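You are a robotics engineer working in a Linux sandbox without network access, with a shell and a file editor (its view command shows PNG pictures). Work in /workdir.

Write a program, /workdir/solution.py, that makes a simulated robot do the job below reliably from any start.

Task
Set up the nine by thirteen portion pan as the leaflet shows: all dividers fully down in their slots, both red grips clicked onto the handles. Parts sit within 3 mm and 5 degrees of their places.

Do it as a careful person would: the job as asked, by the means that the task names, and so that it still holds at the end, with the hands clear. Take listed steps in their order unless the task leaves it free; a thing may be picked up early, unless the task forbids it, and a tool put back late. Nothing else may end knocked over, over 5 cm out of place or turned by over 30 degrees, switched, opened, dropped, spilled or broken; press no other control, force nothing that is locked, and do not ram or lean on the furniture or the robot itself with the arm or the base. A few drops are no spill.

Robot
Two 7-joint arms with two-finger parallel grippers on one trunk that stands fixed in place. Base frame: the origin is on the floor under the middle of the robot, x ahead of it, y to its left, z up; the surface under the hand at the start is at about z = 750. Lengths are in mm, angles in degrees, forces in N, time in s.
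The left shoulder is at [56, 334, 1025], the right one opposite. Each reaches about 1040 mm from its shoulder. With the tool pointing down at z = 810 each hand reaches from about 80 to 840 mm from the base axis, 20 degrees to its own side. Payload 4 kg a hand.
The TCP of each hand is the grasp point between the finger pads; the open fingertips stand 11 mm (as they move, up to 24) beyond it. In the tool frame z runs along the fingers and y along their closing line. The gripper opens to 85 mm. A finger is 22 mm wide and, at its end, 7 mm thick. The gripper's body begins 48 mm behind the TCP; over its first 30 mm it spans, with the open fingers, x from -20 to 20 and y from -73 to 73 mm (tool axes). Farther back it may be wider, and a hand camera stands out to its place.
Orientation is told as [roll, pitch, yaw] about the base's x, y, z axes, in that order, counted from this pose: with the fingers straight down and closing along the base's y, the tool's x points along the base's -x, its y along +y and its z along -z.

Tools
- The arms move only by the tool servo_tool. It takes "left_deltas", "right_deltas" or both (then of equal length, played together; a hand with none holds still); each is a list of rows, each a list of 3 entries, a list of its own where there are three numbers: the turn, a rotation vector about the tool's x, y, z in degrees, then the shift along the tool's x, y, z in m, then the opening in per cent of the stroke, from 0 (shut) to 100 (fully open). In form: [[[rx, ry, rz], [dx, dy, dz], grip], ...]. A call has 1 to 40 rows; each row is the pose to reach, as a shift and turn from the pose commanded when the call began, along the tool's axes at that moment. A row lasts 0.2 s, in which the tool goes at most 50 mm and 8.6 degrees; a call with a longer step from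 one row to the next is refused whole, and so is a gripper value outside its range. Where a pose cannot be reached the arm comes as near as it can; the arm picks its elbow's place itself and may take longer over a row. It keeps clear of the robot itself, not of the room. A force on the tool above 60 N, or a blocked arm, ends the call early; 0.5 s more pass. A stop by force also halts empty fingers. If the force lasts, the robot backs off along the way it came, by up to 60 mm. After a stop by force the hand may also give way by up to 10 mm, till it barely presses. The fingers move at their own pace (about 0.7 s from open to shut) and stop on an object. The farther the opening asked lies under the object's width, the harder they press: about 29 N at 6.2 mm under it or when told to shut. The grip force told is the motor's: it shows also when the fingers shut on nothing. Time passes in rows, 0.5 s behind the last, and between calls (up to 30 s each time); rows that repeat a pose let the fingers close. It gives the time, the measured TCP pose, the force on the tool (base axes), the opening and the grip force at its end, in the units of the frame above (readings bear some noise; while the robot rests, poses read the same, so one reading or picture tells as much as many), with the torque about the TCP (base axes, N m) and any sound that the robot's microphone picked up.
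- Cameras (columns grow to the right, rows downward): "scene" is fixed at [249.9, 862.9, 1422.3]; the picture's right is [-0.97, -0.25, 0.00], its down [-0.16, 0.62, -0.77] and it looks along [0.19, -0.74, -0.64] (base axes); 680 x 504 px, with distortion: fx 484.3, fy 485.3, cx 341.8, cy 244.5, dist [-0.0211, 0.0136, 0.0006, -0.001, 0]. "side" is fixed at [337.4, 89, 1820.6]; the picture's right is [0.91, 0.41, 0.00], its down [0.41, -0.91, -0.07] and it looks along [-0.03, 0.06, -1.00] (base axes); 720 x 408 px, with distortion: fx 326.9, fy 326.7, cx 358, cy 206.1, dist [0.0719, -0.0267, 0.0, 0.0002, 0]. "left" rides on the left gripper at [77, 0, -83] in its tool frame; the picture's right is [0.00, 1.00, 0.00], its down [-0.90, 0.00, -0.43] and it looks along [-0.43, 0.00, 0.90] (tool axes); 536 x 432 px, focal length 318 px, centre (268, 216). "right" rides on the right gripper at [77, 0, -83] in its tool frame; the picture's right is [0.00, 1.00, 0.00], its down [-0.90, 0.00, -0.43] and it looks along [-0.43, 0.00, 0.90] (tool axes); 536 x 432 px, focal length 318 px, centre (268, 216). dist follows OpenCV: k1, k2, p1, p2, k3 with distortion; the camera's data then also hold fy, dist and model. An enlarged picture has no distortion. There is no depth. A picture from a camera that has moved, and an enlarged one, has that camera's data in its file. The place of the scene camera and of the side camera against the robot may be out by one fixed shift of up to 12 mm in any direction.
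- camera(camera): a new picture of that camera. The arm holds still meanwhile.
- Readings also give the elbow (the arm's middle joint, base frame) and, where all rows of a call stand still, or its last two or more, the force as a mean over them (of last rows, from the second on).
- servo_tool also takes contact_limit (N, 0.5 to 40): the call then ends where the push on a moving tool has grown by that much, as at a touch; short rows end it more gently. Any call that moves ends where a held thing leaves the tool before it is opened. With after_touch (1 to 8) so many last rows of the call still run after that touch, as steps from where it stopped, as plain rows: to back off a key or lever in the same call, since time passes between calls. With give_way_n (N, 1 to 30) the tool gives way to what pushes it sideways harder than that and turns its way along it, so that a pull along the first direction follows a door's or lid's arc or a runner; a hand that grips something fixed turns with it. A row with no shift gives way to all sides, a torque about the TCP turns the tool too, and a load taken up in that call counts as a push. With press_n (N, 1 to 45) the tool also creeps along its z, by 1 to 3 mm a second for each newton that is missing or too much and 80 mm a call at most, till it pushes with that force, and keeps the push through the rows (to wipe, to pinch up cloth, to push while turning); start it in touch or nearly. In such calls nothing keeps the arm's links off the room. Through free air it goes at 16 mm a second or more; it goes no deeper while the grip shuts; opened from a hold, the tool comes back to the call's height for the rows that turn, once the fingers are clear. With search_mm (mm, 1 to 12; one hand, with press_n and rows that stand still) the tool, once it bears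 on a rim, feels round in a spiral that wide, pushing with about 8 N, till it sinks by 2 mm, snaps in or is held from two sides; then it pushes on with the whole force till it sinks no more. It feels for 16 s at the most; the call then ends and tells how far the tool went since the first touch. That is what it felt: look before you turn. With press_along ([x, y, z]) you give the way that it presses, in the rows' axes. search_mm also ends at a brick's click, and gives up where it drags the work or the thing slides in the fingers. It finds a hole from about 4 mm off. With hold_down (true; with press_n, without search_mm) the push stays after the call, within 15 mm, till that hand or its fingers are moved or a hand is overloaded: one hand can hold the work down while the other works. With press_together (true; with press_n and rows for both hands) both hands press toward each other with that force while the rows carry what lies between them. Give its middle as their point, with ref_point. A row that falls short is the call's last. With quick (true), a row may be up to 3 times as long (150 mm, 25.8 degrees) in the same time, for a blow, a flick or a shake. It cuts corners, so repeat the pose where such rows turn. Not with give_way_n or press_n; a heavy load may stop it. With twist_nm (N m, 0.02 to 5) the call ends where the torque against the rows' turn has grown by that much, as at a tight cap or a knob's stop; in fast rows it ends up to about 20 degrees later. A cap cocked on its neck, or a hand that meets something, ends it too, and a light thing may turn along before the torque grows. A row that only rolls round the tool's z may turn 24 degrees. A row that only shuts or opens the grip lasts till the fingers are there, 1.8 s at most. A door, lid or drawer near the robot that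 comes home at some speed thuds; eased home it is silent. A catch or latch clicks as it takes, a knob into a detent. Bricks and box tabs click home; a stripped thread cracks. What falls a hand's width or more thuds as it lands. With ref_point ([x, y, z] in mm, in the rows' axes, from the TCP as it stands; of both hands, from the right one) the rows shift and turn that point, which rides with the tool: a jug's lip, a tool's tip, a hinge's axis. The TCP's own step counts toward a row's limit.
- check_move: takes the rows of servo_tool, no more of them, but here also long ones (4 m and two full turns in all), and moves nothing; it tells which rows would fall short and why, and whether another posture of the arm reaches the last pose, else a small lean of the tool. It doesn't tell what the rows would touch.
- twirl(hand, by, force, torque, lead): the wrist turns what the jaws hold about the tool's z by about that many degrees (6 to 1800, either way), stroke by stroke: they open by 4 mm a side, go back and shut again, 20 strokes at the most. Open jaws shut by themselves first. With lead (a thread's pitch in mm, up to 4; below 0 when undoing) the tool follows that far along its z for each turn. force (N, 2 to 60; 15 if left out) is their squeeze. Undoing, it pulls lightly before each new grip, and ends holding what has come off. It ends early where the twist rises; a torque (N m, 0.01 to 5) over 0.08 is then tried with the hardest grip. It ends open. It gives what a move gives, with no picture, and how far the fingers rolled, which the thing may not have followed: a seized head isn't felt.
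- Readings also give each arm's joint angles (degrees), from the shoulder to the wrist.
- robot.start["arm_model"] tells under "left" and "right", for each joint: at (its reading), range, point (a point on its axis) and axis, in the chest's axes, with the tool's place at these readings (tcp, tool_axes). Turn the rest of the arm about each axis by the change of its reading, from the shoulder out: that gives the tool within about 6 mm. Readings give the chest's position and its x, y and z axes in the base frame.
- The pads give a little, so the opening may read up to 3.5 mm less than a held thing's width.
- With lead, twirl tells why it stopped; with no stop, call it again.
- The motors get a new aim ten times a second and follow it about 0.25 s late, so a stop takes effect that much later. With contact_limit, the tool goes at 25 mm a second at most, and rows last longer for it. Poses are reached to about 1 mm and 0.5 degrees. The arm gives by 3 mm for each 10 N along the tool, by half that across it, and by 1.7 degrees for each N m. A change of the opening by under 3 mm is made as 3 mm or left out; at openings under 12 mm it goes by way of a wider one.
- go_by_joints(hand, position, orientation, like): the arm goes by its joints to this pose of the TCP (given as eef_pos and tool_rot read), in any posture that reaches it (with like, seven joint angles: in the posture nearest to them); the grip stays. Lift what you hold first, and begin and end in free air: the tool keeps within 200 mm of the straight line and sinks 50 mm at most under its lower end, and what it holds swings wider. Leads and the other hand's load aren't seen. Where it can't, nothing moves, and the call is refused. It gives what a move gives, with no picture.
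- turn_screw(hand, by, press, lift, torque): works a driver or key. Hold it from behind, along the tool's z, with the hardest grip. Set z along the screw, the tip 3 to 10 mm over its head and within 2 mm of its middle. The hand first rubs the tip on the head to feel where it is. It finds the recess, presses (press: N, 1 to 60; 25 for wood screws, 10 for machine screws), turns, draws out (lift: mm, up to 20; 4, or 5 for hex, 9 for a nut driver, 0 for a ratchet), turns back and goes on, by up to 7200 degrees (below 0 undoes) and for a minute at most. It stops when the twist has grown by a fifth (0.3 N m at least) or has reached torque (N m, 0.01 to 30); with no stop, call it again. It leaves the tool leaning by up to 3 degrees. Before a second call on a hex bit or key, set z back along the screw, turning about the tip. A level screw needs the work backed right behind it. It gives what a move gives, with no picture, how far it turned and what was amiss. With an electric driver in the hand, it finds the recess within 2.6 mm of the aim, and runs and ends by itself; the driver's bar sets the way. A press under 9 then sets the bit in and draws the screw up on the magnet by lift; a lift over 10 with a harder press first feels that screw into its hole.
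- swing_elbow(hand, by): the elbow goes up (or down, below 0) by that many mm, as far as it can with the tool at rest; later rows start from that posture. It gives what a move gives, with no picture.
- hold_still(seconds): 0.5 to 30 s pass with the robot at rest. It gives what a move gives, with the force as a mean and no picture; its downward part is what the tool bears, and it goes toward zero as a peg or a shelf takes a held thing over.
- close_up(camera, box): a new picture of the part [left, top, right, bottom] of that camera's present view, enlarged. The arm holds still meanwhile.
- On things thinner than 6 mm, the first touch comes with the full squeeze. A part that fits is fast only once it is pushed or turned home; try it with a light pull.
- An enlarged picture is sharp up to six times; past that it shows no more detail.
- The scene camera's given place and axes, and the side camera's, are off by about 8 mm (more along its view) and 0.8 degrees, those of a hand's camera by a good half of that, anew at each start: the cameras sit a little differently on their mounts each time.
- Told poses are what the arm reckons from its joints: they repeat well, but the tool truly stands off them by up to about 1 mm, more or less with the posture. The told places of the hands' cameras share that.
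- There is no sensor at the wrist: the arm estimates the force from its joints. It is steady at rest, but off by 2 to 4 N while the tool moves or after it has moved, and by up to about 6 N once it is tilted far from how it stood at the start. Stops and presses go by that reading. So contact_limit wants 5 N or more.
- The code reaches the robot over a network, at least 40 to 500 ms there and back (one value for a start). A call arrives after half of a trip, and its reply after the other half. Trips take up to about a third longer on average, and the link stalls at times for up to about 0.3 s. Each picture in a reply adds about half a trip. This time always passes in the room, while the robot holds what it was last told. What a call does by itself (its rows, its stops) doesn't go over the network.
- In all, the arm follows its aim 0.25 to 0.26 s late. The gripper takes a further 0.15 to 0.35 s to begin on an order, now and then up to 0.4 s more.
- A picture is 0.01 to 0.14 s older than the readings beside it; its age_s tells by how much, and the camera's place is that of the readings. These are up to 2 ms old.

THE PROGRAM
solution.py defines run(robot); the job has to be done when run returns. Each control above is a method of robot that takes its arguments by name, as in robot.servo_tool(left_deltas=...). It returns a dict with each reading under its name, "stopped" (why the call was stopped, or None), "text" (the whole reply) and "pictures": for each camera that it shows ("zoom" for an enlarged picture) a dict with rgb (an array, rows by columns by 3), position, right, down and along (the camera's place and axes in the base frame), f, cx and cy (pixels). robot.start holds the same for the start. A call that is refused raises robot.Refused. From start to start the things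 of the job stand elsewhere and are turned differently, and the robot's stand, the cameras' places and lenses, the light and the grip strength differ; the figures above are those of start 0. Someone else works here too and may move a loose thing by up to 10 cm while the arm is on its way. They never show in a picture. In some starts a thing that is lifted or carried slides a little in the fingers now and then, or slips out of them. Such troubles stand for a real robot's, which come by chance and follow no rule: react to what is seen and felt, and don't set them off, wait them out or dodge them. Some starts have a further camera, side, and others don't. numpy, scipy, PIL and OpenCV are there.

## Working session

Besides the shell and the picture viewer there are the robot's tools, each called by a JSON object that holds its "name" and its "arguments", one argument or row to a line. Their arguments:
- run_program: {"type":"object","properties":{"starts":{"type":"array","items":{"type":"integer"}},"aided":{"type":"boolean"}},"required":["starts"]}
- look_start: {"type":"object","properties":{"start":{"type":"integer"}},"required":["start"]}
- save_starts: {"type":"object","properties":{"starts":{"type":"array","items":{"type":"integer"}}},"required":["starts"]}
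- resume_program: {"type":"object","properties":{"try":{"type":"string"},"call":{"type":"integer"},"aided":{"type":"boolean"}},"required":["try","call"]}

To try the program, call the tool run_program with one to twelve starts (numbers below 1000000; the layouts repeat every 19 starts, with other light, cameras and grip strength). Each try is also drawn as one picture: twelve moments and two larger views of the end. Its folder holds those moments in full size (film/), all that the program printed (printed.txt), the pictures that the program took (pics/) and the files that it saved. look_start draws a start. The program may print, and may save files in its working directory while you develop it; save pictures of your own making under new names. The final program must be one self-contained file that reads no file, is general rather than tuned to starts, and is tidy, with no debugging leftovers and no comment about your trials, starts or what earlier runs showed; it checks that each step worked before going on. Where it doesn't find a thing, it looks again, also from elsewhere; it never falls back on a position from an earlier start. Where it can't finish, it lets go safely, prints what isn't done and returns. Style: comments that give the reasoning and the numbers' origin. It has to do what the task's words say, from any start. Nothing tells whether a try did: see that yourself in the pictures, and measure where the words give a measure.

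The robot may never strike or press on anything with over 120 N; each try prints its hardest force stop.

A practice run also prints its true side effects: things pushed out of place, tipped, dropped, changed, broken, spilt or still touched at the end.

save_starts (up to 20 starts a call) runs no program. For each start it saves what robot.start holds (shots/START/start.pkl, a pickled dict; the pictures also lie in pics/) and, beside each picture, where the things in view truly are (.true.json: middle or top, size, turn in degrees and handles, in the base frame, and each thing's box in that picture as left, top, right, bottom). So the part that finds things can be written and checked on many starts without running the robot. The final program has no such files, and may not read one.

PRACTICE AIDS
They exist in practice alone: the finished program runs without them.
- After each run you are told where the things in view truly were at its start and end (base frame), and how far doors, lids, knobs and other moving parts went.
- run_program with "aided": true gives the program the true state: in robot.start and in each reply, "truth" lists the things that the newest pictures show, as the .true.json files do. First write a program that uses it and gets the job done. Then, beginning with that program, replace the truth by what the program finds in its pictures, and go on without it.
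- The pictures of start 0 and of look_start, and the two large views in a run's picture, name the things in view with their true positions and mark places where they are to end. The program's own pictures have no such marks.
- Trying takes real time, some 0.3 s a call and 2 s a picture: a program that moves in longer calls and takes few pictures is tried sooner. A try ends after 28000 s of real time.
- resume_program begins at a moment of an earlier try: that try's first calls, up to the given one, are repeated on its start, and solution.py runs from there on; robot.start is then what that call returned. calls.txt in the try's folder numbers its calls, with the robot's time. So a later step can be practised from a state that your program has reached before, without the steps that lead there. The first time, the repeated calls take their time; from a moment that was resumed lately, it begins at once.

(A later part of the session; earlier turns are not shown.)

```bash
cd /workdir && cat src/d_plates.py src/d_seek.py src/dev.py; cat off.py; cat key.sh ln.sh; ls; ls runs* | tail -30
```

```text
# ---------------------------------------------------------------- the dividers
# The dividers mirror what is round them, so only their edges can be relied on.

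# First steps of a fit (three shifts, three turns), for a divider that stands in slots and for any other.
UPRIGHT_SPREAD = np.array([0.3, 0.6, 0.1, 0.1, 0.05, 0.2])
FREE_SPREAD = np.array([1, 1, 1, 2, 0.4, 0.4])


def variants(pose, steps):
    """The pose, nudged by each row of steps."""
    moves = np.tile(np.eye(4), (len(steps), 1, 1))
    moves[:, :3, 3] = steps[:, :3]
    moves[:, :3, :3] = Rotation.from_rotvec(steps[:, 3:], degrees=True).as_matrix()
    return pose @ moves


def edge_strength(view, pixels, along):
    """0 to 1: how plainly an edge runs through each pixel in that direction; grain gives about 0.1."""
    slopes = sample(view.slopes, pixels)
    across = norm(slopes[..., :3] * along[..., 1:] - slopes[..., 3:] * along[..., :1])
    other = norm(slopes[..., :3] * along[..., :1] + slopes[..., 3:] * along[..., 1:])
    clear = np.maximum(across - other, 0)
    return clear / (clear + 0.3)


def broadside(poses, view):
    """0 to 1: how much of its face each divider shows; seen edge-on, its outline is a single line."""
    facing = np.abs((unit(view.eye - poses[:, :3, 3]) * poses[:, :3, 1]).sum(1))
    return np.clip(facing / 0.3 - 0.3, 0, 1)[:, None]


def outline_support(kind, poses, view, chosen):
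    """For each pose and chosen point of the outline: the edge strength there, and its weight."""
    local = (inv(view.camera()) @ poses).astype(np.float32)
    R, t = local[:, :3, :3].transpose(0, 2, 1), local[:, None, :3, 3]
    outward = kind.outward[chosen].astype(np.float32)
    points = kind.points[chosen].astype(np.float32) @ R + t
    tangents = np.cross(outward, Y).astype(np.float32) @ R
    to_face = -HALF_THICK * R[:, 1:2] * np.sign((R[:, 1:2] * t).sum(-1, keepdims=True))
    along = unit(tangents[..., :2] * points[..., 2:] - points[..., :2] * tangents[..., 2:])
    near, far = (np.float32(view.focal()) * p[..., :2] / np.maximum(p[..., 2:], 1) + view.centre.astype(np.float32)
                 for p in (points + to_face, points - to_face))
    # Where the 2 mm rim of the sheet faces the camera, it shows a second edge.
    rim_shows = ((outward @ R) * points).sum(-1) < 0
    strength = edge_strength(view, near, along)
    strength = np.where(rim_shows, (strength + edge_strength(view, far, along)) / 2, strength)
    return strength, view.shows(near) * np.where(kind.lengthwise[chosen], 1, broadside(poses, view))


def match(kind, poses, views, chosen=None):
    """How well the outline fits the views at each pose; the long and the cross edges count alike."""
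    if chosen is None:
        return (match(kind, poses, views, kind.lengthwise) + match(kind, poses, views, ~kind.lengthwise)) / 2
    scores = []
    for first in range(0, len(poses), 2000):
        found = [outline_support(kind, poses[first:first + 2000], view, chosen) for view in views]
        total = sum((strength * seen).sum(1) for strength, seen in found)
        count = sum(seen.sum(1) for _, seen in found)
        scores.append(total / np.maximum(count, 0.4 * len(kind.points[chosen]) * len(views)))
    return np.concatenate(scores)


def refine(kind, pose, views, spread, rounds=10, count=120):
    """Climbs to the best match near the pose; spread is the first step size in its six freedoms."""
    random = np.random.default_rng(0)
    middle, cloud = np.zeros(6), random.normal(size=(count, 6)) * spread
    for _ in range(rounds):
        steps = middle + cloud
        steps[0] = middle
        # Of equal matches, the one nearer to the given pose wins.
        scores = match(kind, variants(pose, steps), views) - 0.002 * ((steps / np.maximum(spread, 1e-6)) ** 2).sum(1)
        best = steps[np.argsort(-scores)[:count // 8]]
        cloud = random.normal(size=(count, len(best))) @ (best - middle) / np.sqrt(len(best))
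        middle = best.mean(0)
    pose = nudged(pose, middle)
    return pose, match(kind, pose[None], views)[0]


def polish(kind, pose, views, doubt):
    """Fits the outline to the edges within two pixels; doubt is how far the pose may be off."""
    points, outward, d = kind.points, kind.outward, np.zeros(6)
    offsets = span(-2.5, 2.5, 0.25)
    for _ in range(3):
        at, edges = nudged(pose, d), []
        for view in views:
            eye = put(inv(at), view.eye)
            face, rim_shows = Y * HALF_THICK * np.sign(eye[1]), ((eye - points) * outward).sum(1) > 0
            local = np.r_[points + face, points[rim_shows] - face]
            tangents = np.cross(np.r_[outward, outward[rim_shows]], Y)
            pixels, normals = view.normals(put(at, local), tangents @ at[:3, :3].T)
            slopes = sample(view.slopes, pixels[:, None] + offsets[:, None] * normals[:, None])
            across = norm(slopes[..., :3] * normals[:, None, :1] + slopes[..., 3:] * normals[:, None, 1:])
            place, height = peaks(across * np.exp(-offsets ** 2 / 12), offsets)
            weight = view.shows(pixels) * np.clip(height - 0.15, 0, 0.6) / 0.6
            edges.append((view, local, pixels + place[:, None] * normals, normals, weight))

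        def residuals(step):
            moved = nudged(pose, d + step)
            return np.concatenate([((view.pixels(put(moved, local)) - pixels) * normals).sum(1) * weight
                                   for view, local, pixels, normals, weight in edges] + [0.6 * (d + step) / doubt])

        d = d + least_squares(residuals, np.zeros(6), loss="cauchy", f_scale=0.5, max_nfev=8).x
    return nudged(pose, d)


def leaders(steps, scores, margin, count):
    """Indices of the best steps that differ from each other by more than the margin."""
    chosen = []
    for k in np.argsort(-scores)[:4000]:
        if all((np.abs(steps[k] - steps[j]) > margin).any() for j in chosen):
            chosen.append(k)
            if len(chosen) == count:
                break
    return chosen


def fit_in_plane(kind, guess, views, slide, sink, pivot):
    """The pose and the match of a divider that may have moved that far, but only within its plane."""
    swing = np.degrees(0.8 / kind.half)  # moves the ends by less than a pixel
    steps = grid([0], [0], span(-sink, sink, 0.7), [0], span(-pivot, pivot, swing), [0])
    scores = match(kind, variants(guess, steps), views, kind.lengthwise)
    tries = []
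    for k in leaders(steps, scores, [1, 1, 2, 1, 3 * swing, 1], 6):
        poses = variants(nudged(guess, steps[k]), grid(span(-slide, slide, 0.5), *[[0]] * 5))
        totals = match(kind, poses, views)
        tries.append((totals.max(), poses[totals.argmax()]))
    tries.sort(key=lambda item: -item[0])
    fits = np.array([polish(kind, pose, views, np.array([2, 0.5, 2, 0.3, 1, 0.05])) for _, pose in tries[:3]])
    scores = match(kind, fits, views)
    return fits[scores.argmax()], scores.max()


def standing(view, kind, pan):
    """Poses of the dividers of this kind that stand upright outside the pan, nearest to it first.

    From above, their top edges mirror the ceiling: thin lines that are much bluer than the wood.
    """
    size = 620
    origin = view.on_level(view.centre, RACK_TOP)[:2] - size / 2
    cool = cv2.GaussianBlur(view.rgb[..., 2] - 0.5 * view.rgb[..., 0], (0, 0), 0.6)  # about 0 on wood
    ridge = cv2.morphologyEx(cool, cv2.MORPH_TOPHAT, np.ones((7, 7), np.uint8))
    lines, valid = view.from_above(np.clip(ridge / 16 - 0.3, 0, 1), origin, (size, size), 1.0, RACK_TOP)
    lines *= valid
    outline = put(pan, np.array([[1, 1, 0], [1, -1, 0], [-1, -1, 0], [-1, 1, 0]]) * [RIM[0] + 8, RIM[1] + 8, 0])
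    cv2.fillConvexPoly(lines, np.rint(outline[:, 1::-1] - origin[::-1]).astype(np.int32), 0)
    end, found = int(kind.half) - 2, []
    for yaw in span(-40, 40, 0.8):
        turned = cv2.warpAffine(lines, cv2.getRotationMatrix2D((size / 2, size / 2), -yaw, 1), (size, size))
        # The line has to be there all along, and to stop at both ends.
        whole, piece = cv2.blur(turned, (3, 2 * end + 1)), cv2.blur(turned, (3, 21))
        ends = [np.roll(piece, s * (end - 10), 0) - np.roll(piece, s * (end + 11), 0) for s in (-1, 1)]
        score = np.minimum(np.minimum(*ends), whole) * 0.5 + (sum(ends) + 2 * whole) / 8
        best = score.max(0)
        for column in np.flatnonzero((best > 0.62) & (best == ndimage.maximum_filter1d(best, 15))):
            place = turn(UP * yaw) @ [score[:, column].argmax() - size / 2, column - size / 2, 0]
            found.append((best[column], level(place + [*(origin + size / 2), RACK_TOP - HALF_HEIGHT], yaw)))
    poses = []
    for _, pose in sorted(found, key=lambda item: -item[0]):
        if all(abs(put(inv(other), pose[:3, 3])[1]) > 12 for other in poses):
            poses.append(pose)
    return sorted(poses, key=lambda pose: abs(put(inv(pose), pan[:3, 3])[1]))


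def fit_held(kind, tool, guess, views):
    """A divider in the fingers, which it may have slid or pivoted between: its pose and the match."""
    pads = tool @ frame(UP * 15)
    steps = grid([0], [0], span(-10, 10, 1), [0], span(-20, 20, 0.5), [0])
    poses = variants(pads, steps) @ inv(pads) @ guess
    scores = match(kind, poses, views, kind.lengthwise) - 0.002 * norm(steps)
    fits = []
    for k in leaders(steps, scores, [1, 1, 2, 1, 2, 1], 4):
        slides = variants(poses[k], grid(span(-20, 20, 1), *[[0]] * 5))
        fits.append(refine(kind, slides[match(kind, slides, views).argmax()], views, FREE_SPREAD, 7, 80))
    return max(fits, key=lambda fit: fit[1])


def segments(view):
    """The straight edges in a picture, as the rays through their two ends."""
    root = np.sqrt(view.rgb + 4)
    images = (root.mean(2) * 15.5, np.clip(100 + 30 * (root[..., 0] - root[..., 2]), 0, 255))
    found = [cv2.createLineSegmentDetector().detect(image.astype(np.uint8))[0] for image in images]
    ends = np.concatenate([np.zeros((0, 2, 2))] + [lines.reshape(-1, 2, 2) for lines in found if lines is not None])
    return view.rays(ends[(norm(ends[:, 0] - ends[:, 1]) > 28) & view.shows(ends.mean(1))])


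def edges_in_space(views, near):
    """Middles and directions of the lines near this point that two of the views have in common."""
    lines = []
    for (first, rays), (second, others) in itertools.combinations([(view, segments(view)) for view in views], 2):
        # Each edge and its camera span a plane; the ends of the one are carried onto the plane of the other.
        planes, other_planes = (unit(np.cross(r[:, 0], r[:, 1])) for r in (rays, others))
        i, j = np.nonzero(np.abs(planes @ other_planes.T) < np.cos(np.radians(12)))
        depths = (other_planes[j] @ (second.eye - first.eye))[:, None] / (rays[i] * other_planes[j, None]).sum(-1)
        ends = first.eye + rays[i] * depths[..., None]
        along = unit(others[j, 1] - others[j, 0])[:, None]
        here, there = (np.sort((r * along).sum(-1), 1) for r in (unit(ends - second.eye), others[j]))
        shared = np.minimum(here[:, 1], there[:, 1]) - np.maximum(here[:, 0], there[:, 0])
        good = ((shared * FOCAL > 20) & (depths > 0).all(1) & (norm(ends.mean(1) - near) < 300)
                & (ends[..., 2] > TABLE_Z - 5).all(1) & (np.abs(ends[..., 2] - near[2]) < 130).all(1))
        lines.append(np.stack([ends.mean(1), unit(ends[:, 1] - ends[:, 0])], 1)[good])
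    return np.concatenate(lines)


def line_support(views, middles, directions, places, weights):
    """The mean edge strength at these places along each line; the views count with their weights."""
    points = (middles[:, None] + directions[:, None] * places[:, None]).astype(np.float32)
    total, count = 0, 0
    for view, weight in zip(views, weights):
        pixels = view.pixels(points)
        seen = view.shows(pixels) * weight
        total, count = total + seen * edge_strength(view, pixels, unit(np.gradient(pixels, axis=1))), count + seen
    return total / np.maximum(count, 0.6 * len(views))


def long_edges(kind, views, near):
    """The plainest edges that are as long as the divider, as poses with x along them."""
    middles, directions = edges_in_space(views, near).transpose(1, 0, 2)
    places = span(-2.4, 2.4, 1 / 15) * kind.half
    support = line_support(views, middles, directions, places, np.ones(len(views)))
    # The edges of board and table run on past both ends.
    window = np.r_[[-0.025] * 6, 0, [1 / 31] * 31, 0, [-0.025] * 6]
    support = ndimage.correlate1d(support, window, 1, mode="constant")
    middles, scores = middles + directions * places[support.argmax(1), None], support.max(1)
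    edges = []
    while scores.size and scores.max() > 0.2 and len(edges) < 30:
        k = scores.argmax()
        across = unit(np.cross(UP + 0.01 * Y, directions[k]))
        edges.append(frame(middles[k], np.array([directions[k], across, np.cross(directions[k], across)]).T))
        ends = middles[:, None] + directions[:, None] * [[-60], [60]] - middles[k]
        scores = scores * (norm(np.cross(ends, directions[k])).max(1) > 3.5)
    return edges


def seek_divider(kind, plain_views, rough, known):
    """The pose of a divider that lies in any way near the rough one, and its match.

    The edges of the known boxes are left out, for a wall of the pan looks much like a divider.
    """
    views = [view.without_edges(known) for view in plain_views]
    sheets, rolls = [], span(0, 358.5, 1.5)
    for edge in long_edges(kind, views, rough[:3, 3]):
        # The other long edge lies anywhere round the first, even on a known one, but not under the table.
        poses = variants(edge, grid([0], [0], [0], rolls, [0], [0])) @ frame(UP * HALF_HEIGHT)
        others = poses[:, :3, 3] + poses[:, :3, 2] * HALF_HEIGHT
        second = line_support(plain_views, others, poses[:, :3, 0], np.linspace(-1, 1, 31) * kind.half,
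                              [broadside(poses, view) for view in views]).mean(1) * (others[:, 2] > TABLE_Z - 5)
        sheets += [poses[k] for k in leaders(rolls[:, None], second, 7, 6)]
    tries = []
    for sheet in sheets:
        # The ends and notches are slid along both.
        poses = variants(sheet, grid(span(-50, 50, 1), [0], [0], (0, 180), [0], [0]))
        pose = poses[match(kind, poses, views, ~kind.lengthwise).argmax()]
        tries.append((match(kind, pose[None], views)[0], pose))
    fits = [refine(kind, pose, views, FREE_SPREAD, 7, 80) for _, pose in sorted(tries, key=lambda item: -item[0])[:8]]
    pose, score = max(fits + [(rough, 0)], key=lambda fit: fit[1])
    return polish(kind, pose, plain_views, FREE_SPREAD / 2), score


# ======== development harness ========
import builtins, pickle, time, traceback
_LOG = open('log.txt', 'w')
def print(*a):
    builtins.print(*a, file=_LOG, flush=True)
np.set_printoptions(legacy="1.25", precision=1, suppress=True, linewidth=200)
class Spy:
    def __init__(s, robot):
        s.r = robot; s.start = robot.start; s.Refused = robot.Refused; s.n = 0; s.truth = robot.start.get('truth'); s.f = open('replies.pkl', 'wb'); s.hook = None
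        pickle.dump(robot.start, s.f)
    def __getattr__(s, name):
        def call(**kw):
            if s.hook: s.hook(s, name, kw)
            try: o = getattr(s.r, name)(**kw)
            except s.Refused as e:
                print('   REFUSED', name, e); pickle.dump(('refused', name, str(e)), s.f); raise
            s.n += 1
            keep = dict(o)
            if name not in ('camera', 'close_up'): keep['pictures'] = {}
            pickle.dump((s.n, name, kw, keep), s.f); s.f.flush()
            if o.get('truth') is not None and name in ('camera', 'close_up'): s.truth = o['truth']
            h = kw.get('hand') or kw.get('camera') or ('left' if 'left_deltas' in kw else 'right')
            extra = [l[:160] for l in o['text'].split('\n') if not l.startswith(('left', 'right', 'chest', 'time_s'))]
            if name in ('servo_tool', 'go_by_joints'):
                opt = {k: v for k, v in kw.items() if k in ('contact_limit', 'press_n', 'give_way_n')}
                print(f"   #{s.n} {o['time_s']:.0f}s {h[0]} {name[:2]}", np.array(o[h + '_eef_pos']), np.round(o[h + '_tool_rot']).astype(int), 'F', np.round(o[h + '_wrist_force']).astype(int), 'w', o[h + '_grip_width'], 'q', np.round(o[h + '_joint angles']).astype(int), opt or '', extra or '')
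            elif name == 'check_move': print(f"   #{s.n} check {h[0]}", extra)
            else: print(f"   #{s.n} {name} {h}", kw.get('box', ''), [l for l in extra if 'heard' in l] or '')
            return o
        return call
def truth_near(kind, part):
    ts = [t for t in (SPY.truth or []) if kind.name in t['name'] and 'holder' not in t['name']]
    if not ts: return ''
    t = min(ts, key=lambda t: norm(t['centre'] - part[:3, 3]))
    return 'err %s tilt %s' % (np.round(part[:3, 3] - t['centre']).astype(int), t['tilt'])
_run = run
SPY = None
def run(robot):
    global SPY
    SPY = Spy(robot); t = time.process_time()
    if 'dev_setup' in globals(): dev_setup(SPY)
    try: _run(SPY)
    except Exception: print(traceback.format_exc()); builtins.print(traceback.format_exc()[-600:])
    builtins.print(''.join(l for l in open('log.txt') if 'again' in l or l.startswith(('Stopped','All nine')))[-900:])
    print('cpu', round(time.process_time() - t))
import glob,pickle,sys,time,os
from rp import *
for f in ['a_head','a_parts','b_motion','c_view','d_plates','d_seek','e_grips','f_plan']:
    if os.path.exists(f'src/{f}.py'): exec(compile(open(f'src/{f}.py').read(),f,'exec'))
np.set_printoptions(legacy="1.25",precision=2,suppress=True,linewidth=200)
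class FakeHand:
    def __init__(s,name): s.name=name; s.lens=np.zeros(7); s.offset=np.zeros(3); s.side=1 if name=='left' else -1
def oldview(f,hands):
    d=pickle.load(open(f,'rb')); h=hands[d['hand']]; h.pose=frame(d['p']+h.offset,d['R']); h.width=d['w']; v=View(d['pic'],h); v.truth=d['truth']; v.tool=h.pose; return v
def newview(rec,hands):
    name,pic,o=rec
    for n,h in hands.items():
        h.pose=frame(o[n+'_eef_pos']+h.offset,Rotation.from_euler('xyz',o[n+'_tool_rot'],degrees=True).as_matrix()@TOOL_DOWN); h.width=o[n+'_grip_width']
    v=View(pic,hands[name]); v.truth=o.get('truth'); v.tool=hands[name].pose; return v
def two(): return {n:FakeHand(n) for n in ('left','right')}
def xyy(T): return None if T is None else np.r_[T[:2,3],bearing(T[:3,0])]
def canvas(v,k=2,gam=.7):
    im=(255*(v.rgb[...,::-1]/255)**gam).astype(np.uint8); im[v.open==0]=im[v.open==0]//2+np.array([0,40,0],np.uint8); return cv2.resize(im,None,fx=k,fy=k,interpolation=cv2.INTER_CUBIC)
def dots(im,px,k=2,col=(0,0,255),r=1):
    for p in px:
        if abs(p).max()<5000: cv2.circle(im,tuple(np.round(((p+.5)*k-.5)*16).astype(int)),int(r*16),col,-1,cv2.LINE_AA,4)
def six(A,B): D=inv(A)@B; return np.r_[D[:3,3],turn_vector(D[:3,:3])]
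def thaw(z):
    h=FakeHand(z['name']); h.lens=z['lens']; h.offset=z['offset']; h.pose=z['told']@frame([0,0,-900]); h.width=85
    v=View(dict(rgb=z['rgb'],position=z['told'][:3,3],right=z['told'][:3,0],down=z['told'][:3,1],along=z['told'][:3,2],f=z['f'],cx=z['centre'][0]+.5,cy=z['centre'][1]+.5),h); v.open=z['open']; return v
#!/bin/bash
# key.sh run [from] [to]: key lines, each with the last call number before it
awk '/^   #/{n=$1} /^(CHECK|SEEN|PICK|DRAG|HELD|PASS|FORCED|CAUGHT|Trace|Stopped|clicks)|again|Error/{print n, $0}' runs/$1/log.txt | sed -E "s/ divider//; s/'//g; s/; trying again/ !!/; s/ +/ /g; s/\[ /[/g; s/ \]/]/g; s/: / /g; s/,//g" | grep -v -E "PICK (long|short) .* 79[23].[0-9]?\] .roll 0" | sed -n "${2:-1},${3:-200}p" | cut -c1-130
#!/bin/bash
# ln.sh run first last : log lines between two call numbers
awk -v a=$2 -v b=$3 '/^   #/{n=substr($1,2)+0} n>=a&&n<=b' runs/$1/log.txt | sed -E 's/the force on the tool changed by as much as.*/contact/; s/; the commanded pose is now.*//; s/ q \[[^]]*\]//; s/ +/ /g; s/\[ /[/g; s/\{.contact_limit.: ([0-9]+)\}/cl\1/; s/ se / /' | cut -c1-${4:-150}
__pycache__
build.sh
e1.py
e2.py
e3.py
e4.py
e5.py
e6.py
e7.py
ed.py
held
key.sh
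lg.sh
lint.py
ln.sh
off.py
old
pics
pk.py
replay.py
rp.py
runs
shots
solution.py
src
start0
t10.py
t11.py
t12.py
t13.py
t14.py
t15.py
t16.py
t17.py
t18.py
t19.py
t2.py
t20.py
t21.py
t22.py
t23.py
t24.py
t25.py
t26.py
t27.py
t28.py
t29.py
t3.py
t30.py
t31.py
t32.py
t33.py
t4.py
t5.py
t6.py
t7.py
t8.py
t9.py
txt.py
txt2.py
v
018_start119
018_start120
019_start120
019_start121
019_start122
019_start123
019_start124
019_start125
020_start200
020_start201
020_start202
020_start203
020_start204
020_start205
020_start206
020_start207
020_start208
020_start209
021_start210
021_start211
021_start212
021_start213
021_start214
021_start215
021_start216
021_start217
021_start218
021_start222
021_start225
021_start227
```

```bash
cd /workdir && cat t17.py rp.py t32.py; cat src/x_force.py src/x_dump.py src/x_loop.py; sed -n 268,287p src/g_job.py
```

```text
from off import *
import re
def lenses(d):
    hands=two(); pans={}
    for l in open(f'runs/{d}/log.txt'):
        m=re.match(r'(left|right) lens \[(.*)\] \[(.*)\] (.*)',l)
        if m:
            hands[m[1]].lens=np.array(m[2].split(),float); pans[m[1]]=level([*map(float,m[3].split()),BOARD_Z],float(m[4]))
            if m[1]=='right': hands['right'].offset=(pans['left']-pans['right'])[:3,3]; return hands
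if __name__=='__main__':
  P0=[p.copy() for p in GRIP_PIECES]; res={}
  for d in sorted(glob.glob('runs/014_*')):
    d=d[5:]; P=pics(d); n=0; hands=lenses(d)
    for l in open(f'runs/{d}/log.txt'):
        m=re.match(r'\s+#(\d+) (\S+) (\S+)',l)
        if m: n=int(m[1])
        if l.startswith('in hand'):
            v=newview(P[n],hands); w=v.hand.width
            t=min((t for t in v.truth if 'grip' in t['name']),key=lambda t:norm(t['centre']-v.tool[:3,3]))
            if t['tilt']>5 or tilt(v.tool[:3,2])>6: continue
            guess=frame(t['centre'],v.tool[:3,:3]@TOOL_DOWN)
            for name,sc in (('rigid',[1,1,1]),('y',[1,w/20,1]),('yz',[1,w/20,20/w]),('y2',[1,(w/20)**1.5,1])):
                GRIP_PIECES[:]=[p*sc for p in P0]
                seen,share=fit_grip(guess,[v],np.array([4,.2,.5,.1,.3,.1]))
                res.setdefault((name,w<19.5),[]).append(np.r_[six(guess,seen)[:3],tilt(-seen[:3,2])-t['tilt'],share])
  for k,r in res.items(): print(k,len(r),np.mean(r,0),np.std(r,0))
import pickle,numpy as np,cv2,sys,os
if os.path.exists('v/a.png'): os.remove('v/a.png')
def replies(d):
    f=open(f'runs/{d}/replies.pkl','rb'); start=pickle.load(f); out=[]
    while True:
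        try: out.append(pickle.load(f))
        except EOFError: return start,out
def pics(d):
    last,R=replies(d); out={}
    for r in R:
        if r[0]=='refused': continue
        if 'left_eef_pos' in r[3]: last=r[3]
        if r[1] in('camera','close_up'): out[r[0]]=(r[2]['camera'],r[3]['pictures'].get('zoom') or r[3]['pictures'][r[2]['camera']],{**last,**r[3]})
    return out
def mont(ims,cols,out,W=536,names=None):
    o=[]
    for i,im in enumerate(ims):
        h=int(W*0.806); sc=min(W/im.shape[1],h/im.shape[0])
        im=cv2.resize(im,None,fx=sc,fy=sc,interpolation=cv2.INTER_AREA if sc<1 else cv2.INTER_CUBIC)
        c=np.zeros((h,W,3),np.uint8); c[:im.shape[0],:im.shape[1]]=im[:h,:W]
        if names: cv2.putText(c,str(names[i]),(4,14),0,0.5,(0,255,255),1)
        o.append(c)
    while len(o)%cols: o.append(o[0]*0)
    cv2.imwrite(out,np.vstack([np.hstack(o[i:i+cols]) for i in range(0,len(o),cols)]))
if __name__=='__main__':
    ims=[];names=[]
    for a in sys.argv[3:]:
        d,ns=a.split(':'); P=pics(d)
        for n in (ns.split(',') if ns else P): ims.append(P[int(n)][1]['rgb'][...,::-1]); names.append(f'{d} {n}')
    mont(ims,int(sys.argv[1]),'v/a.png',int(sys.argv[2]),names)
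import re,glob,numpy as np
def nums(s): return np.array(re.findall(r'-?\d+\.?\d*(?:e-?\d+)?',s),float)
ok=[]
for f in sorted(glob.glob('runs/01[4-9]_*/log.txt')+glob.glob('runs/02*/log.txt')):
    kind=None; ee=w=None
    for l in open(f):
        if l.startswith(('PICK','PASS')):
            if l.startswith('PICK'): kind=l.split()[1]
            al=re.search(r"'along': ([-\d.]+)",l)[1]
        if l.startswith('entry error'): ee=nums(l)
        if l.startswith('watch'): w=nums(l)
        if l.startswith(('CAUGHT','seat')):
            h=164 if kind=='long' else 113.5
            lat=ee[1]+np.array([-h,h])*np.radians(ee[5]); up=w[2]+np.array([h,-h])*np.radians(w[4])
            if l[0]=='C' or float(l.split()[1])>3: print(f[5:17],kind,al,l.strip()[:22],'lat',lat.round(1),'up',up.round(1),'ex',ee[0])
            else: ok.append([kind=='long',abs(w[4]),up.max(),abs(lat).max(),abs(up[0]-up[1])])
ok=np.array(ok,float)
for k in (1,0): r=ok[ok[:,0]==k]; print(len(r),'pivot,up,lat,diff pct 50/95/99/100\n',np.percentile(r[:,1:],[50,95,99,100],axis=0).T.round(1))


# dev: forced drops
DROP = dict(armed=False, left=0)
def freeze(v): return dict(rgb=v.rgb.astype(np.uint8),told=v.told,f=v.f,centre=v.centre,open=v.open,lens=v.hand.lens,offset=v.hand.offset,name=v.hand.name)
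_init=Job.__init__
def init(self,robot):
    global JOB,RNG
    _init(self,robot); JOB=self; RNG=np.random.default_rng(int(robot.start['pictures']['left']['rgb'].sum())+SEED)
Job.__init__=init
def arm(kind):
    DROP.update(armed=True,left=float(RNG.uniform(*RANGE[kind.name])),kind=kind)
def hook(spy,name,kw):
    if name!='servo_tool' or not DROP['armed']: return
    h=JOB.left if 'left_deltas' in kw else JOB.right
    if h.load is not DROP['kind'] or h.other.load: return
    rows=kw[h.name+'_deltas']; last=np.zeros(3)
    for k,r in enumerate(rows):
        DROP['left']-=np.linalg.norm(np.array(r[1])*1000-last); last=np.array(r[1])*1000
        if DROP['left']<0:
            new=[list(q) for q in rows[:k+2]]; new+=[list(new[-1]) for _ in range(3)]
            for q in new[k:]: q[2]=(h.hold.width+7)/.85
            new+=[[new[-1][0],new[-1][1],0.0] for _ in range(5)]
            kw[h.name+'_deltas']=new[:40]; kw.pop('contact_limit',None); DROP['armed']=False; print('FORCED DROP row',k,'of',len(rows)); return
def dev_setup(spy): spy.hook=hook


# dev: samples for offline work
def _freeze(v): return dict(rgb=v.rgb.astype(np.uint8),told=v.told,f=v.f,centre=v.centre,open=v.open,lens=v.hand.lens,offset=v.hand.offset,name=v.hand.name)
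_seek=seek_divider
def seek_divider(kind,views,rough,known):
    r=_seek(kind,views,rough,known)
    pickle.dump(dict(kind=kind.name,views=[_freeze(v) for v in views],rough=rough,known=known,result=r,truth=SPY.truth),open(f'seek{SPY.n:04d}.pkl','wb')); return r
_choose=choose_grasp
def choose_grasp(hands,kind,part,seat,ground,tried=()):
    r=_choose(hands,kind,part,seat,ground,tried); j=DUMP['job']
    if j.lost is not None: pickle.dump(dict(kind=kind.name,part=part,seat=seat,pan=j.pan,blocks=j.blocks(),tried=tried,hands=[h.name for h in hands],giver=j.holder and (j.holder.name,j.holder.pose,j.holder.width)),open(f'plan{SPY.n:04d}.pkl','wb'))
    return r
DUMP={}
_survey=Job.survey
def survey(self): DUMP['job']=self; _survey(self)
Job.survey=survey
SEED=4
RANGE={'long divider':(20,330),'short divider':(20,330),'grip':(20,200)}
_fill=Job.fill
PLAN={}
def fill(self,kind,slot):
    if not PLAN: PLAN.update({LONG:set(RNG.choice(3,1)),SHORT:set(RNG.choice(6,2,False)),GRIP:set(RNG.choice(2,1))})
    if sum(k is kind for k,_ in self.done) in PLAN[kind]: arm(kind)
    _fill(self,kind,slot); DROP['armed']=False
Job.fill=fill

    def last_look(self, hand, kind, hold, part):
        """Corrects the part's pose across the fingers, and makes sure that it is still there."""
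        if kind is GRIP:
            view = hand.close_up(put(part, kind.corners * 1.4)).hide(hand.other)
            # One picture tells where it is across the line of sight, and how it is turned about it.
            sight = np.abs(hold.pose[:3, 2])
            seen, share = fit_grip(part, [view], np.r_[2 - 1.95 * sight, 0.05 + 2 * sight])
            there = share > 0.4 and gap(seen, part)[0] < 8
            print("last look", (inv(part) @ seen)[:3, 3], round(share, 2))  # DEV
        else:
            view = hand.picture().hide(hand.other)
            spread = [1, 0.1, 1, 0.1, 0.3, 0.05] if hold.pinch else [0.1, 1, 0.1, 0.1, 0.05, 0.3]
            seen, score = refine(kind, part, [view], np.array(spread))
            there = max(score, match(kind, seen[None], [view], kind.lengthwise)[0]) > 0.3
            print("last look", (inv(part) @ seen)[:3, 3], round(score, 2), match(kind, seen[None], [view], kind.lengthwise))  # DEV
        if not there:
            raise Trouble(f"the {kind.name} is no longer where it was")
        return seen
```

```bash
cd /workdir && cat src/f_plan.py; sed -n 1,130p src/e_grips.py | grep -n "^def\|^class"
```

```text
# ---------------------------------------------------------------- where there is room

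def block(pose, middle, half):
    """The corners of a box, given in the pose's frame."""
    return put(pose, grid(*[(-v, v) for v in half]) + middle)


def pan_blocks(pan):
    """Floor, walls and the pairs of ribs that make the slots."""
    blocks = [block(pan, [0, 0, PAN_FLOOR / 2], [*RIM, PAN_FLOOR / 2])]
    for s in (-1, 1):
        blocks += [block(pan, [s * RIM[0], 0, RIM_TOP / 2], [1.5, RIM[1], RIM_TOP / 2]),
                   block(pan, [0, s * RIM[1], RIM_TOP / 2], [RIM[0], 1.5, RIM_TOP / 2])]
        blocks += [block(pan, [x, s * (RIM[1] - 4.5), 23], [4.5, 3.5, 23]) for x in LONG_AT]
        blocks += [block(pan, [s * (RIM[0] - 4.5), y, 23], [3.5, 4.5, 23]) for y in SHORT_AT]
    return blocks


def handle_blocks(pan):
    reach = (HANDLE_Y - RIM[1]) / 2
    return ([block(pan, [0, y, HANDLE_Z], [HANDLE_HALF + 3, 3, 3]) for y in both(HANDLE_Y)] +
            [block(pan, [x, y, HANDLE_Z], [3, reach, 3]) for x, y in grid(both(HANDLE_HALF), both(RIM[1] + reach))])


def rack_blocks(kind, last):
    """The rack's 8 mm base and its two rows of posts, from the pose of its outermost divider.

    last's y axis points along the rack, towards the pan.
    """
    half = (len(kind.slots) - 1) * kind.pitch / 2
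    return [block(last, [0, half, -27], [95, half + 15, 4])] + [
        block(last, [x, k * kind.pitch, -20], [6, 7, 11]) for x in both(85) for k in range(len(kind.slots))]


class Ground:
    """How high things stand, on a 1 mm grid in the pan's frame."""

    CORNER, SHAPE = np.array([-450, -650]), (900, 1300)

    def __init__(self, pan, blocks, floor=BOARD_Z):
        self.pan = pan
        # The leaflet leans back at 54 degrees, from 150 mm behind the pan's middle at the nearest.
        leaflet = np.clip(TABLE_Z + 1.37 * (np.arange(self.SHAPE[0]) + self.CORNER[0] - 150), floor, TABLE_Z + 265)
        self.solid = np.maximum(self.tops(pan_blocks(pan) + blocks), leaflet[:, None].astype(np.float32))
        self.height = np.maximum(self.solid, self.tops(handle_blocks(pan)))
        self.tight, self.wide = (cv2.dilate(self.height, np.ones((size, size), np.uint8)) for size in (5, 13))

    def tops(self, blocks):
        height = np.zeros(self.SHAPE, np.float32)
        for corners in sorted(blocks, key=lambda corners: corners[:, 2].max()):
            cv2.fillConvexPoly(height, cv2.convexHull(self.cells(corners)[:, ::-1].copy()), corners[:, 2].max())
        return height

    def cells(self, points):
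        cells = np.rint(put(inv(self.pan), points)[..., :2] - self.CORNER)
        return np.clip(cells, 0, np.array(self.SHAPE) - 1).astype(np.int32)

    def over(self, points, height=None):
        """How high the points are over what is under them."""
        cells = self.cells(points)
        return points[..., 2] - (self.height if height is None else height)[cells[..., 0], cells[..., 1]]

    def clashes(self, points):
        """How many of a part's points lie in something; under the handles there is room."""
        under = (points[..., 2] < BOARD_Z + HANDLE_Z - 6) & (self.over(points, self.solid) > -2.5)
        return ((self.over(points) < -2.5) & ~under).sum(-1)

    def risk(self, poses, widths):
        """A cost for the gripper at these poses and openings: 0 with 6 mm to spare, inf with under 2."""
        points = np.concatenate([put(T, gripper_skin(round(width))) for T, width in zip(poses, widths)])
        points = points[points[:, 2] < TABLE_Z + 270]
        if self.over(points, self.tight).min() < 0:
            return np.inf
        return 12.0 * (self.over(points, self.wide).min() < 0)


def apart(first, first_width, second, second_width):
    """The least distance between two grippers, as the second one comes in along its fingers."""
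    skin = gripper_skin(round(second_width))
    points = np.concatenate([put(inv(first) @ backed(second, back), skin) for back in (0, 20, 45)])
    return gripper_tree(round(first_width)).query(points, distance_upper_bound=20)[0].min()


@functools.lru_cache(None)
def gripper_tree(width):
    return cKDTree(gripper_skin(width))


# ---------------------------------------------------------------- choosing a hold

HAND_OVER_COST = 100.0  # passing a part to the other hand comes after any fair direct way


def seat_costs(hand, kind, seat, ground, holds=None):
    """For each hold with which this hand can put the part in: a cost, and the seat (end for end or not)."""
    found = {}
    for hold, end in itertools.product(kind.holds if holds is None else holds, (seat, seat @ HALF_TURN)):
        tool = end @ hold.pose
        if hold.roll == 0 and tilt(tool[:3, 2]) < 31:
            strain = hand.strain(np.array([tool, shifted(tool, UP * 80)])).max()
            if strain < 15:
                cost = (5 * strain + 0.03 * abs(hand.roll(tool)) + 0.3 * abs(hold.lean)
                        + 40 * (hold.along / kind.half) ** 2 + ground.risk([shifted(tool, UP * 1.5)], [hold.opening]))
                if cost < np.inf:
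                    found.setdefault(hold, []).append((cost, end))
    return found


def next_hold(tool, width, finals):
    """The cheapest of the final holds that leaves room for a gripper at tool (in the part's frame), and its cost."""
    along = (tool[:3, 3] + tool[:3, 2] * 15)[0]
    costs = {hold: min(cost for cost, _ in ways) + 25 - hold.depth for hold, ways in finals.items()}
    for hold in sorted(costs, key=costs.get):
        if abs(hold.along - along) > 32 and apart(tool, width + 14, hold.pose, hold.opening + 6) > 9:
            return hold, costs[hold]
    return None, HAND_OVER_COST


class Grasp:
    """A hold, taken skew by some degrees about the part's length; the part rights itself in the fingers."""

    def __init__(self, hand, hold, skew):
        self.hand, self.hold, self.skew = hand, hold, skew
        swing = frame(hold.middle) @ frame(R=turn(X * skew)) @ frame(-hold.middle)
        slant = abs(np.sin(np.radians(skew)))
        # A pinch has to reach down to the lower edge; other holds open wider instead.
        self.pose = backed(swing @ hold.pose, -HALF_HEIGHT * slant * hold.pinch)
        self.opening = hold.opening + hold.depth * slant * (not hold.pinch)


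def upright_skew(part):
    """The skew that sets a tool upright."""
    return wrap(-np.degrees(np.arctan2(part[2, 1], part[2, 2])), 90)


def grasp_risk(grasp, tool, ground):
    """The risk of coming in and shutting; the tips of a shallow pinch are meant to touch down."""
    low = backed(tool, 3) if grasp.hold.shallow else tool
    return ground.risk([low, low, backed(tool, 25), backed(tool, 60)], [grasp.hold.width] + [grasp.opening] * 3)


def choose_grasp(hands, kind, part, seat, ground, tried=()):
    """The easiest way to take the part, counting what it then takes to put it in; None if there is none."""
    finals = {hand: seat_costs(hand, kind, seat, ground) for hand in (hands[0], hands[0].other)}
    giver = hands[0].other if hands[0].other.load else None
    spare = functools.lru_cache(None)(lambda hand, hold: next_hold(hold.pose, hold.width, finals[hand])[1])
    upright = upright_skew(part)
    skews = both(0, 15, 30, 45) + ([upright] if abs(upright) > 2 else [])
    options = []
    for hand, skew in itertools.product(hands, skews):
        grasps = [Grasp(hand, hold, skew) for hold in kind.holds
                  if not (hold.pinch and (giver or abs(skew) > 31)) and tilt((part @ hold.pose)[:3, 2]) < 125
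                  and not (hold.shallow and abs(skew - upright) > 2)]  # both tips have to reach the board
        tools = part @ np.array([grasp.pose for grasp in grasps])
        strains = np.max([hand.strain(T) for T in (tools, backed(tools, 60), frame(UP * 70) @ tools)], 0)
        for grasp, tool, strain, slant in zip(grasps, tools, strains, tilt(tools[:, :3, 2])):
            if strain < 15 and slant < (100 if giver else 65):
                hold = grasp.hold
                cost = (5 * strain + 0.03 * abs(hand.roll(tool)) + 0.005 * slant ** 2 + 0.03 * skew ** 2
                        + (0.1 + 0.7 * hold.pinch + hold.shallow) * abs(hold.along) - hold.depth
                        + (1.5 * (35 - abs(hold.lean)) if hold.shallow else 0.2 * abs(hold.lean))
                        + 0.03 * abs(tool[1, 3] - hand.shoulder[1])
                        + 25 * sum(gap(tool, before)[0] < 10 and gap(tool, before)[1] < 10 for before in tried))
                ways = [cost + 0.2 * gap(part, end)[1] for cost, end in finals[hand].get(hold, [])]
                options.append((cost + min(ways + [HAND_OVER_COST]), bool(ways), grasp, tool))
    best = (np.inf, None)
    for cost, final, grasp, tool in sorted(options, key=lambda option: option[0]):
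        if cost > best[0]:
            break
        hand, hold = grasp.hand, grasp.hold
        cost += grasp_risk(grasp, tool, ground)
        if cost >= best[0] or not (apart(giver.pose, giver.width + 14, tool, grasp.opening) >= 6 if giver
                                   else hand.keeps_clear(tool)):
            continue
        if not final:
            cost += spare(hand.other, hold)
        best = min(best, (cost, grasp), key=lambda option: option[0])
    return best[1]


def way_out(hand, ground):
    """The shifts that bring the hand's part to where it can go straight up, as it may lie under a handle."""
    points, skin = put(hand.pose @ hand.held, hand.load.cloud), put(hand.pose, gripper_skin(round(hand.width)))

    def cost(stops):
        way = path([frame()] + [frame(stop) for stop in stops + [stops[-1] + UP * 60]], 4, 1)
        shifts = np.array([T[:3, 3] for T in way])[:, None]
        knocks = (ground.over(skin[skin[:, 2] < RACK_TOP] + shifts) < -3).any()
        clashes = ground.clashes(points + shifts).max() - ground.clashes(points)
        return max(0, clashes) + 50 * knocks + 0.02 * norm(stops[-1])

    if cost([np.zeros(3)]) < 1:
        return []
    # The heights are those that clear the board, a rack's base and its posts.
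    return min(([UP * height, UP * height + distance * slid(ground.pan, [0, 0, way])[:3, 0]]
                for height, distance, way in grid((3, 12, 27), (0, 15, 25, 40, 60), range(0, 360, 45))), key=cost)


def choose_drag(hands, kind, part, ground, earlier):
    """For a part that can't be taken: a hand, its pose and opening to press on it, and the shift into the open.

    The directions of the earlier shifts, which have not freed it, come last.
    """
    heading, points = level(part[:3, 3], bearing(part[:3, 0])), put(part, kind.cloud)
    # Off whatever props it up, it will lie on its nearest side.
    roll = 90 * np.round(np.degrees(np.arctan2(part[2, 1], part[2, 2])) / 90)
    flat = heading @ frame(R=turn(X * roll))
    flat = shifted(flat, UP * (put(part, kind.corners)[:, 2].min() - put(flat, kind.corners)[:, 2].min()))
    grasps = [Grasp(None, hold, 0) for hold in kind.holds
              if abs(hold.lean) == 35 * hold.shallow and abs(hold.along) < 13 and hold.depth < 16]
    grasps = [grasp for grasp in grasps if tilt((flat @ grasp.pose)[:3, 2]) < 40]
    drags = []
    for way in range(0, 360, 10):
        for distance in span(4, 200, 4):
            shift = slid(heading, [0, 0, way])[:3, 0] * distance
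            there = shifted(flat, shift)
            at_edge = put(inv(ground.pan), part[:3, 3] + shift)[0] < -205  # the board ends at -230
            if at_edge or ground.clashes(points + shift) > ground.clashes(points) + 4:
                break
            usable = [] if ground.clashes(put(there, kind.cloud)) else grasps
            risk = min([grasp_risk(grasp, there @ grasp.pose, ground) for grasp in usable] + [100])
            # If no place within a straight line is open, a long drag at least gives a new outlook.
            repeats = sum(unit(shift) @ unit(before) > 0.8 for before in earlier)
            drags.append(((4 * risk + distance if risk < 100 else 700 - distance) + 150 * repeats, shift))
            if risk == 0:
                break
    presses = []
    for hand, along, across, yaw, lean, width in itertools.product(
            hands, both(0, 0.15, 0.3, 0.5, 0.7), both(0, 0.45), (90, -90), both(0, 15), (30, 0)):
        tips = put(part, [along * kind.half, 0, across * kind.size[2]])
        R = heading[:3, :3] @ pointing(yaw, lean)
        tool = frame(tips + UP * (kind.size[1] + 3 + FINGER_HALF * abs(R[2, 0])) - R[:, 2] * tip_length(width), R)
        cost = (5 * hand.strain(tool) + 0.03 * abs(hand.roll(tool)) + 40 * abs(along) + 30 * abs(across) + abs(lean)
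                + 0.5 * width + 0.03 * abs(tool[1, 3] - hand.shoulder[1]))
        presses.append((cost, hand, tool, width))
    presses = [press for press in sorted(presses, key=lambda press: press[0])
               if press[0] < 150 and ground.risk([press[2]], [press[3]]) < np.inf and press[1].keeps_clear(press[2])]
    for _, shift in sorted(drags, key=lambda drag: drag[0]):
        for _, hand, tool, width in presses:
            way = path([tool, shifted(tool, shift)], 8, 1)
            if hand.strain(way[-1]) < 15 and ground.risk(way, [width] * len(way)) < np.inf:
                return hand, tool, width, shift
    raise Trouble(f"the {kind.name} can't be taken where it lies")


def meeting(giver, hold, ground):
    """The giver's pose, low over the pan, in which the other hand can take the part with this hold."""
    taker, options = giver.other, []
    for x, y, yaw, roll in grid((-80, -30, 0), (-50, 0, 50), span(0, 330, 30), span(0, 345, 15)):
        part = ground.pan @ level([x, y, 0], yaw) @ frame(R=turn(X * roll))
        giving, taking = part @ inv(giver.held), part @ hold.pose
        slants = tilt(np.array([giving[:3, 2], taking[:3, 2]]))
        if slants.max() < 95:
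            corners = np.r_[put(part, giver.load.corners), put(giving, HAND_CORNERS), put(taking, HAND_CORNERS)]
            lift = frame(UP * (CARRY_Z + 10 - corners[:, 2].min()))
            giving, taking = lift @ giving, lift @ taking
            cost = (5 * giver.strain(np.array([giving, backed(giving, 60)])).max()
                    + 5 * taker.strain(np.array([taking, backed(taking, 90)])).max()
                    + 0.005 * slants @ slants + 0.2 * abs(wrap(yaw, 180)) + 0.1 * abs(x)
                    + 0.05 * (gap(giving, giver.aim)[1] + abs(giver.roll(giving)) + abs(taker.roll(taking))))
            options.append((cost, giving, taking))
    for cost, giving, taking in sorted(options, key=lambda option: option[0])[:40]:
        if (taker.room([backed(taking, 90)], giving) > 22 and ground.risk([giving, backed(taking, 90)], [60, 30]) == 0
                and giver.can_reach(giver.way_to(giving))):
            return giving, taking
    raise Trouble("the hands can't meet to pass the part")


def viewpoints(hand, target, distance, wishes, ground):
    """Tool poses from which the camera sees the target from about the wished directions, in a handy order."""
    # The target shows 10 degrees over the picture's middle, clear of the fingers.
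    above, places = eye_pose(UP * distance, 0, 10), []
    theirs, radii = hand.other.balls()
    for slant, azimuth in [(0, 0)] + grid((15, 30, 42, 54), span(0, 340, 20)).tolist():
        swing = turn(turn(UP * azimuth) @ Y * slant)
        sight = target + np.outer(span(30, distance, 4), swing @ UP)
        hidden = ground.over(sight).min() < 0 or (norm(sight[:, None] - theirs[2:22]) - radii[2:22]).min() < 5
        poses = np.array([frame(target, swing @ turn(UP * spin)) @ above for spin in range(0, 360, 30)])
        leaning_back = (hand.to_elbow(poses)[:, :2] * unit(hand.to_wrist(poses)[:, :2])).sum(1) < 20
        costs = (3 * hand.strain(poses) + 0.06 * np.abs(hand.roll(poses)) + 0.002 * tilt(poses[:, :3, 2]) ** 2
                 + 6 * leaning_back + 25 * hidden + 0.4 * np.maximum(0, 20 - hand.bend(poses)))
        for k in np.argsort(costs)[:5]:
            clear = ground.over(put(poses[k], HAND_CORNERS)).min() > 50
            if costs[k] < 60 and clear and (not hand.other.load or hand.room([poses[k]]) > 30):
                places.append((costs[k], swing @ UP, poses[k]))
                break
    chosen = []
    for wish in wishes:
        if places:
            _, direction, pose = min(places, key=lambda place: place[0] + np.degrees(norm(place[1] - unit(wish))))
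            places = [place for place in places if np.degrees(norm(place[1] - direction)) > 18]
            chosen.append(pose)
    return min(itertools.permutations(chosen),
               key=lambda order: sum(gap(a, b)[1] for a, b in zip((hand.aim,) + order, order)))
5:def is_red(rgb):
12:def red_patches(view):
27:def red_places(view, pan):
42:def outside(corners, pixels):
49:def outside_grip(view, pose, pixels, squash=1):
59:def grip_outline(view, guess, reach):
67:def fit_grip(guess, views, doubt, reach=8, squash=1):
90:def channel_contrast(pose, views):
105:def seek_grip(views, near):
```

```bash
cd /workdir && python t32.py | tail -40; ./key.sh 021_start215 1 14
```

```text
014_start104 short -21 CAUGHT True 1.74820920 lat [-0.6  1. ] up [ 0.7 -6.1] ex 0.5
014_start104 short -21 CAUGHT True 3.76998519 lat [-1.5  0.1] up [ 6. -9.] ex -0.5
014_start106 long 0 CAUGHT True -1.6121442 lat [-0.8 -2. ] up [-4.6  4.6] ex -0.0
015_start108 short -21 CAUGHT True 2.83800223 lat [0.4 0.4] up [ 2.3 -8.7] ex -0.2
015_start108 short -21 CAUGHT True -3.0107929 lat [-0.3  0.1] up [-4.4  7.4] ex 0.3
015_start109 long -47 CAUGHT True -1.5241945 lat [1. 1.] up [-2.6  6. ] ex 0.2
015_start109 short 21 seat 3.944746658783401 lat [-0.  -0.8] up [2.8 4.4] ex -0.0
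015_start109 short -28.6 CAUGHT False -0.309590 lat [1.4 2.6] up [-0.6  0.6] ex 0.2
015_start112 long -14 CAUGHT True -2.5986203 lat [-0.3 -1.5] up [-6.5  8.3] ex -0.4
017_start115 short 21 CAUGHT True -6.2945013 lat [-0.5  0.3] up [-13.8  11.2] ex 0.2
017_start117 short 36 CAUGHT True -1.9535954 lat [-0.3  0.5] up [-8.1 -0.1] ex -0.5
018_start120 short -21 seat 22.27824317118302 lat [ 0.1 -0.3] up [0.5 0.1] ex -0.3
019_start122 short -36 CAUGHT True -1.6228252 lat [ 0. -0.] up [-2.9  3.5] ex 0.3
019_start124 short 21 CAUGHT True -4.8561633 lat [-0.6 -0.2] up [-16.2   3.2] ex 0.5
019_start125 short 21 CAUGHT True 2.50944084 lat [-0.7  0.1] up [ 6.5 -3.5] ex -0.3
020_start203 long 0 CAUGHT True -2.5441614 lat [ 0.3 -0.3] up [-7.6  6.8] ex -0.4
020_start204 short 21 CAUGHT True -5.8298903 lat [0.4 0.4] up [-14.6   8.4] ex 0.3
020_start206 short -21 CAUGHT False -2.656979 lat [-0.5 -0.1] up [-4.3  6.3] ex 0.5
020_start209 long 0 CAUGHT True 1.20946976 lat [0.8 0.2] up [ 3.4 -3.4] ex -0.4
020_start209 long 0 CAUGHT True -3.3641245 lat [0.1 0.1] up [-10.3   9.1] ex 0.6
021_start213 short -80 seat 41.60139161659367 lat [-0.3  0.1] up [-0.  -0.4] ex -0.5
021_start214 long 0 seat 3.394487828895876 lat [-0.8 -1.4] up [-0.2  1.6] ex -0.4
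021_start215 long -47 seat 24.9928105234261 lat [-0.3 -1.5] up [-0.9  4.9] ex 0.2
156 pivot,up,lat,diff pct 50/95/99/100
 [[0.1 0.3 0.5 1.2]
 [0.2 1.1 2.5 4. ]
 [0.7 1.5 1.8 1.9]
 [0.6 1.7 2.8 6.9]]
289 pivot,up,lat,diff pct 50/95/99/100
 [[0.1 0.5 0.8 1.2]
 [0.3 1.4 2.3 3. ]
 [0.5 1.2 1.9 2.2]
 [0.4 2.  3.2 4.8]]
#43 a long slipped out of the left hand !!
#61 SEEN long [-0.8 63.2 34.1] x [-0.4 0.9 0.2] z [-0.9 -0.4 -0.1] 0.82 
#61 PICK long left [596.2 97.1 796.1] {roll 90 along 0 lean 0 depth 11 skew 0}
#77 HELD [-0.3 0.3 -0.6] [0.1 0.2 0.] 0.64 
#77 PASS right {roll 0 along -47 lean 0 depth 25 skew 0}
#124 the long is not home in its place !!
#142 SEEN long [60.8 -0.4 53.9] x [0. 1. 0.1] z [0. -0.1 1.] 0.62 
#142 PICK long left [659. 33.2 815.9] {roll 0 along 0 lean 5 depth 25 skew -3}
#152 the pan is not where it was !!
#166 HELD [0.7 -1.1 0.2] [-1.2 1.2 0.2] 0.67 
#170 the pan is not where it was !!
#191 SEEN long [-11.9 22.7 54.4] x [0.9 0.5 0.] z [-0.5 0.9 -0.] 0.87 
#191 PICK long left [588.5 54.4 816.4] {roll 0 along 0 lean 0 depth 25 skew 45}
#201 the pan is not where it was !!
```

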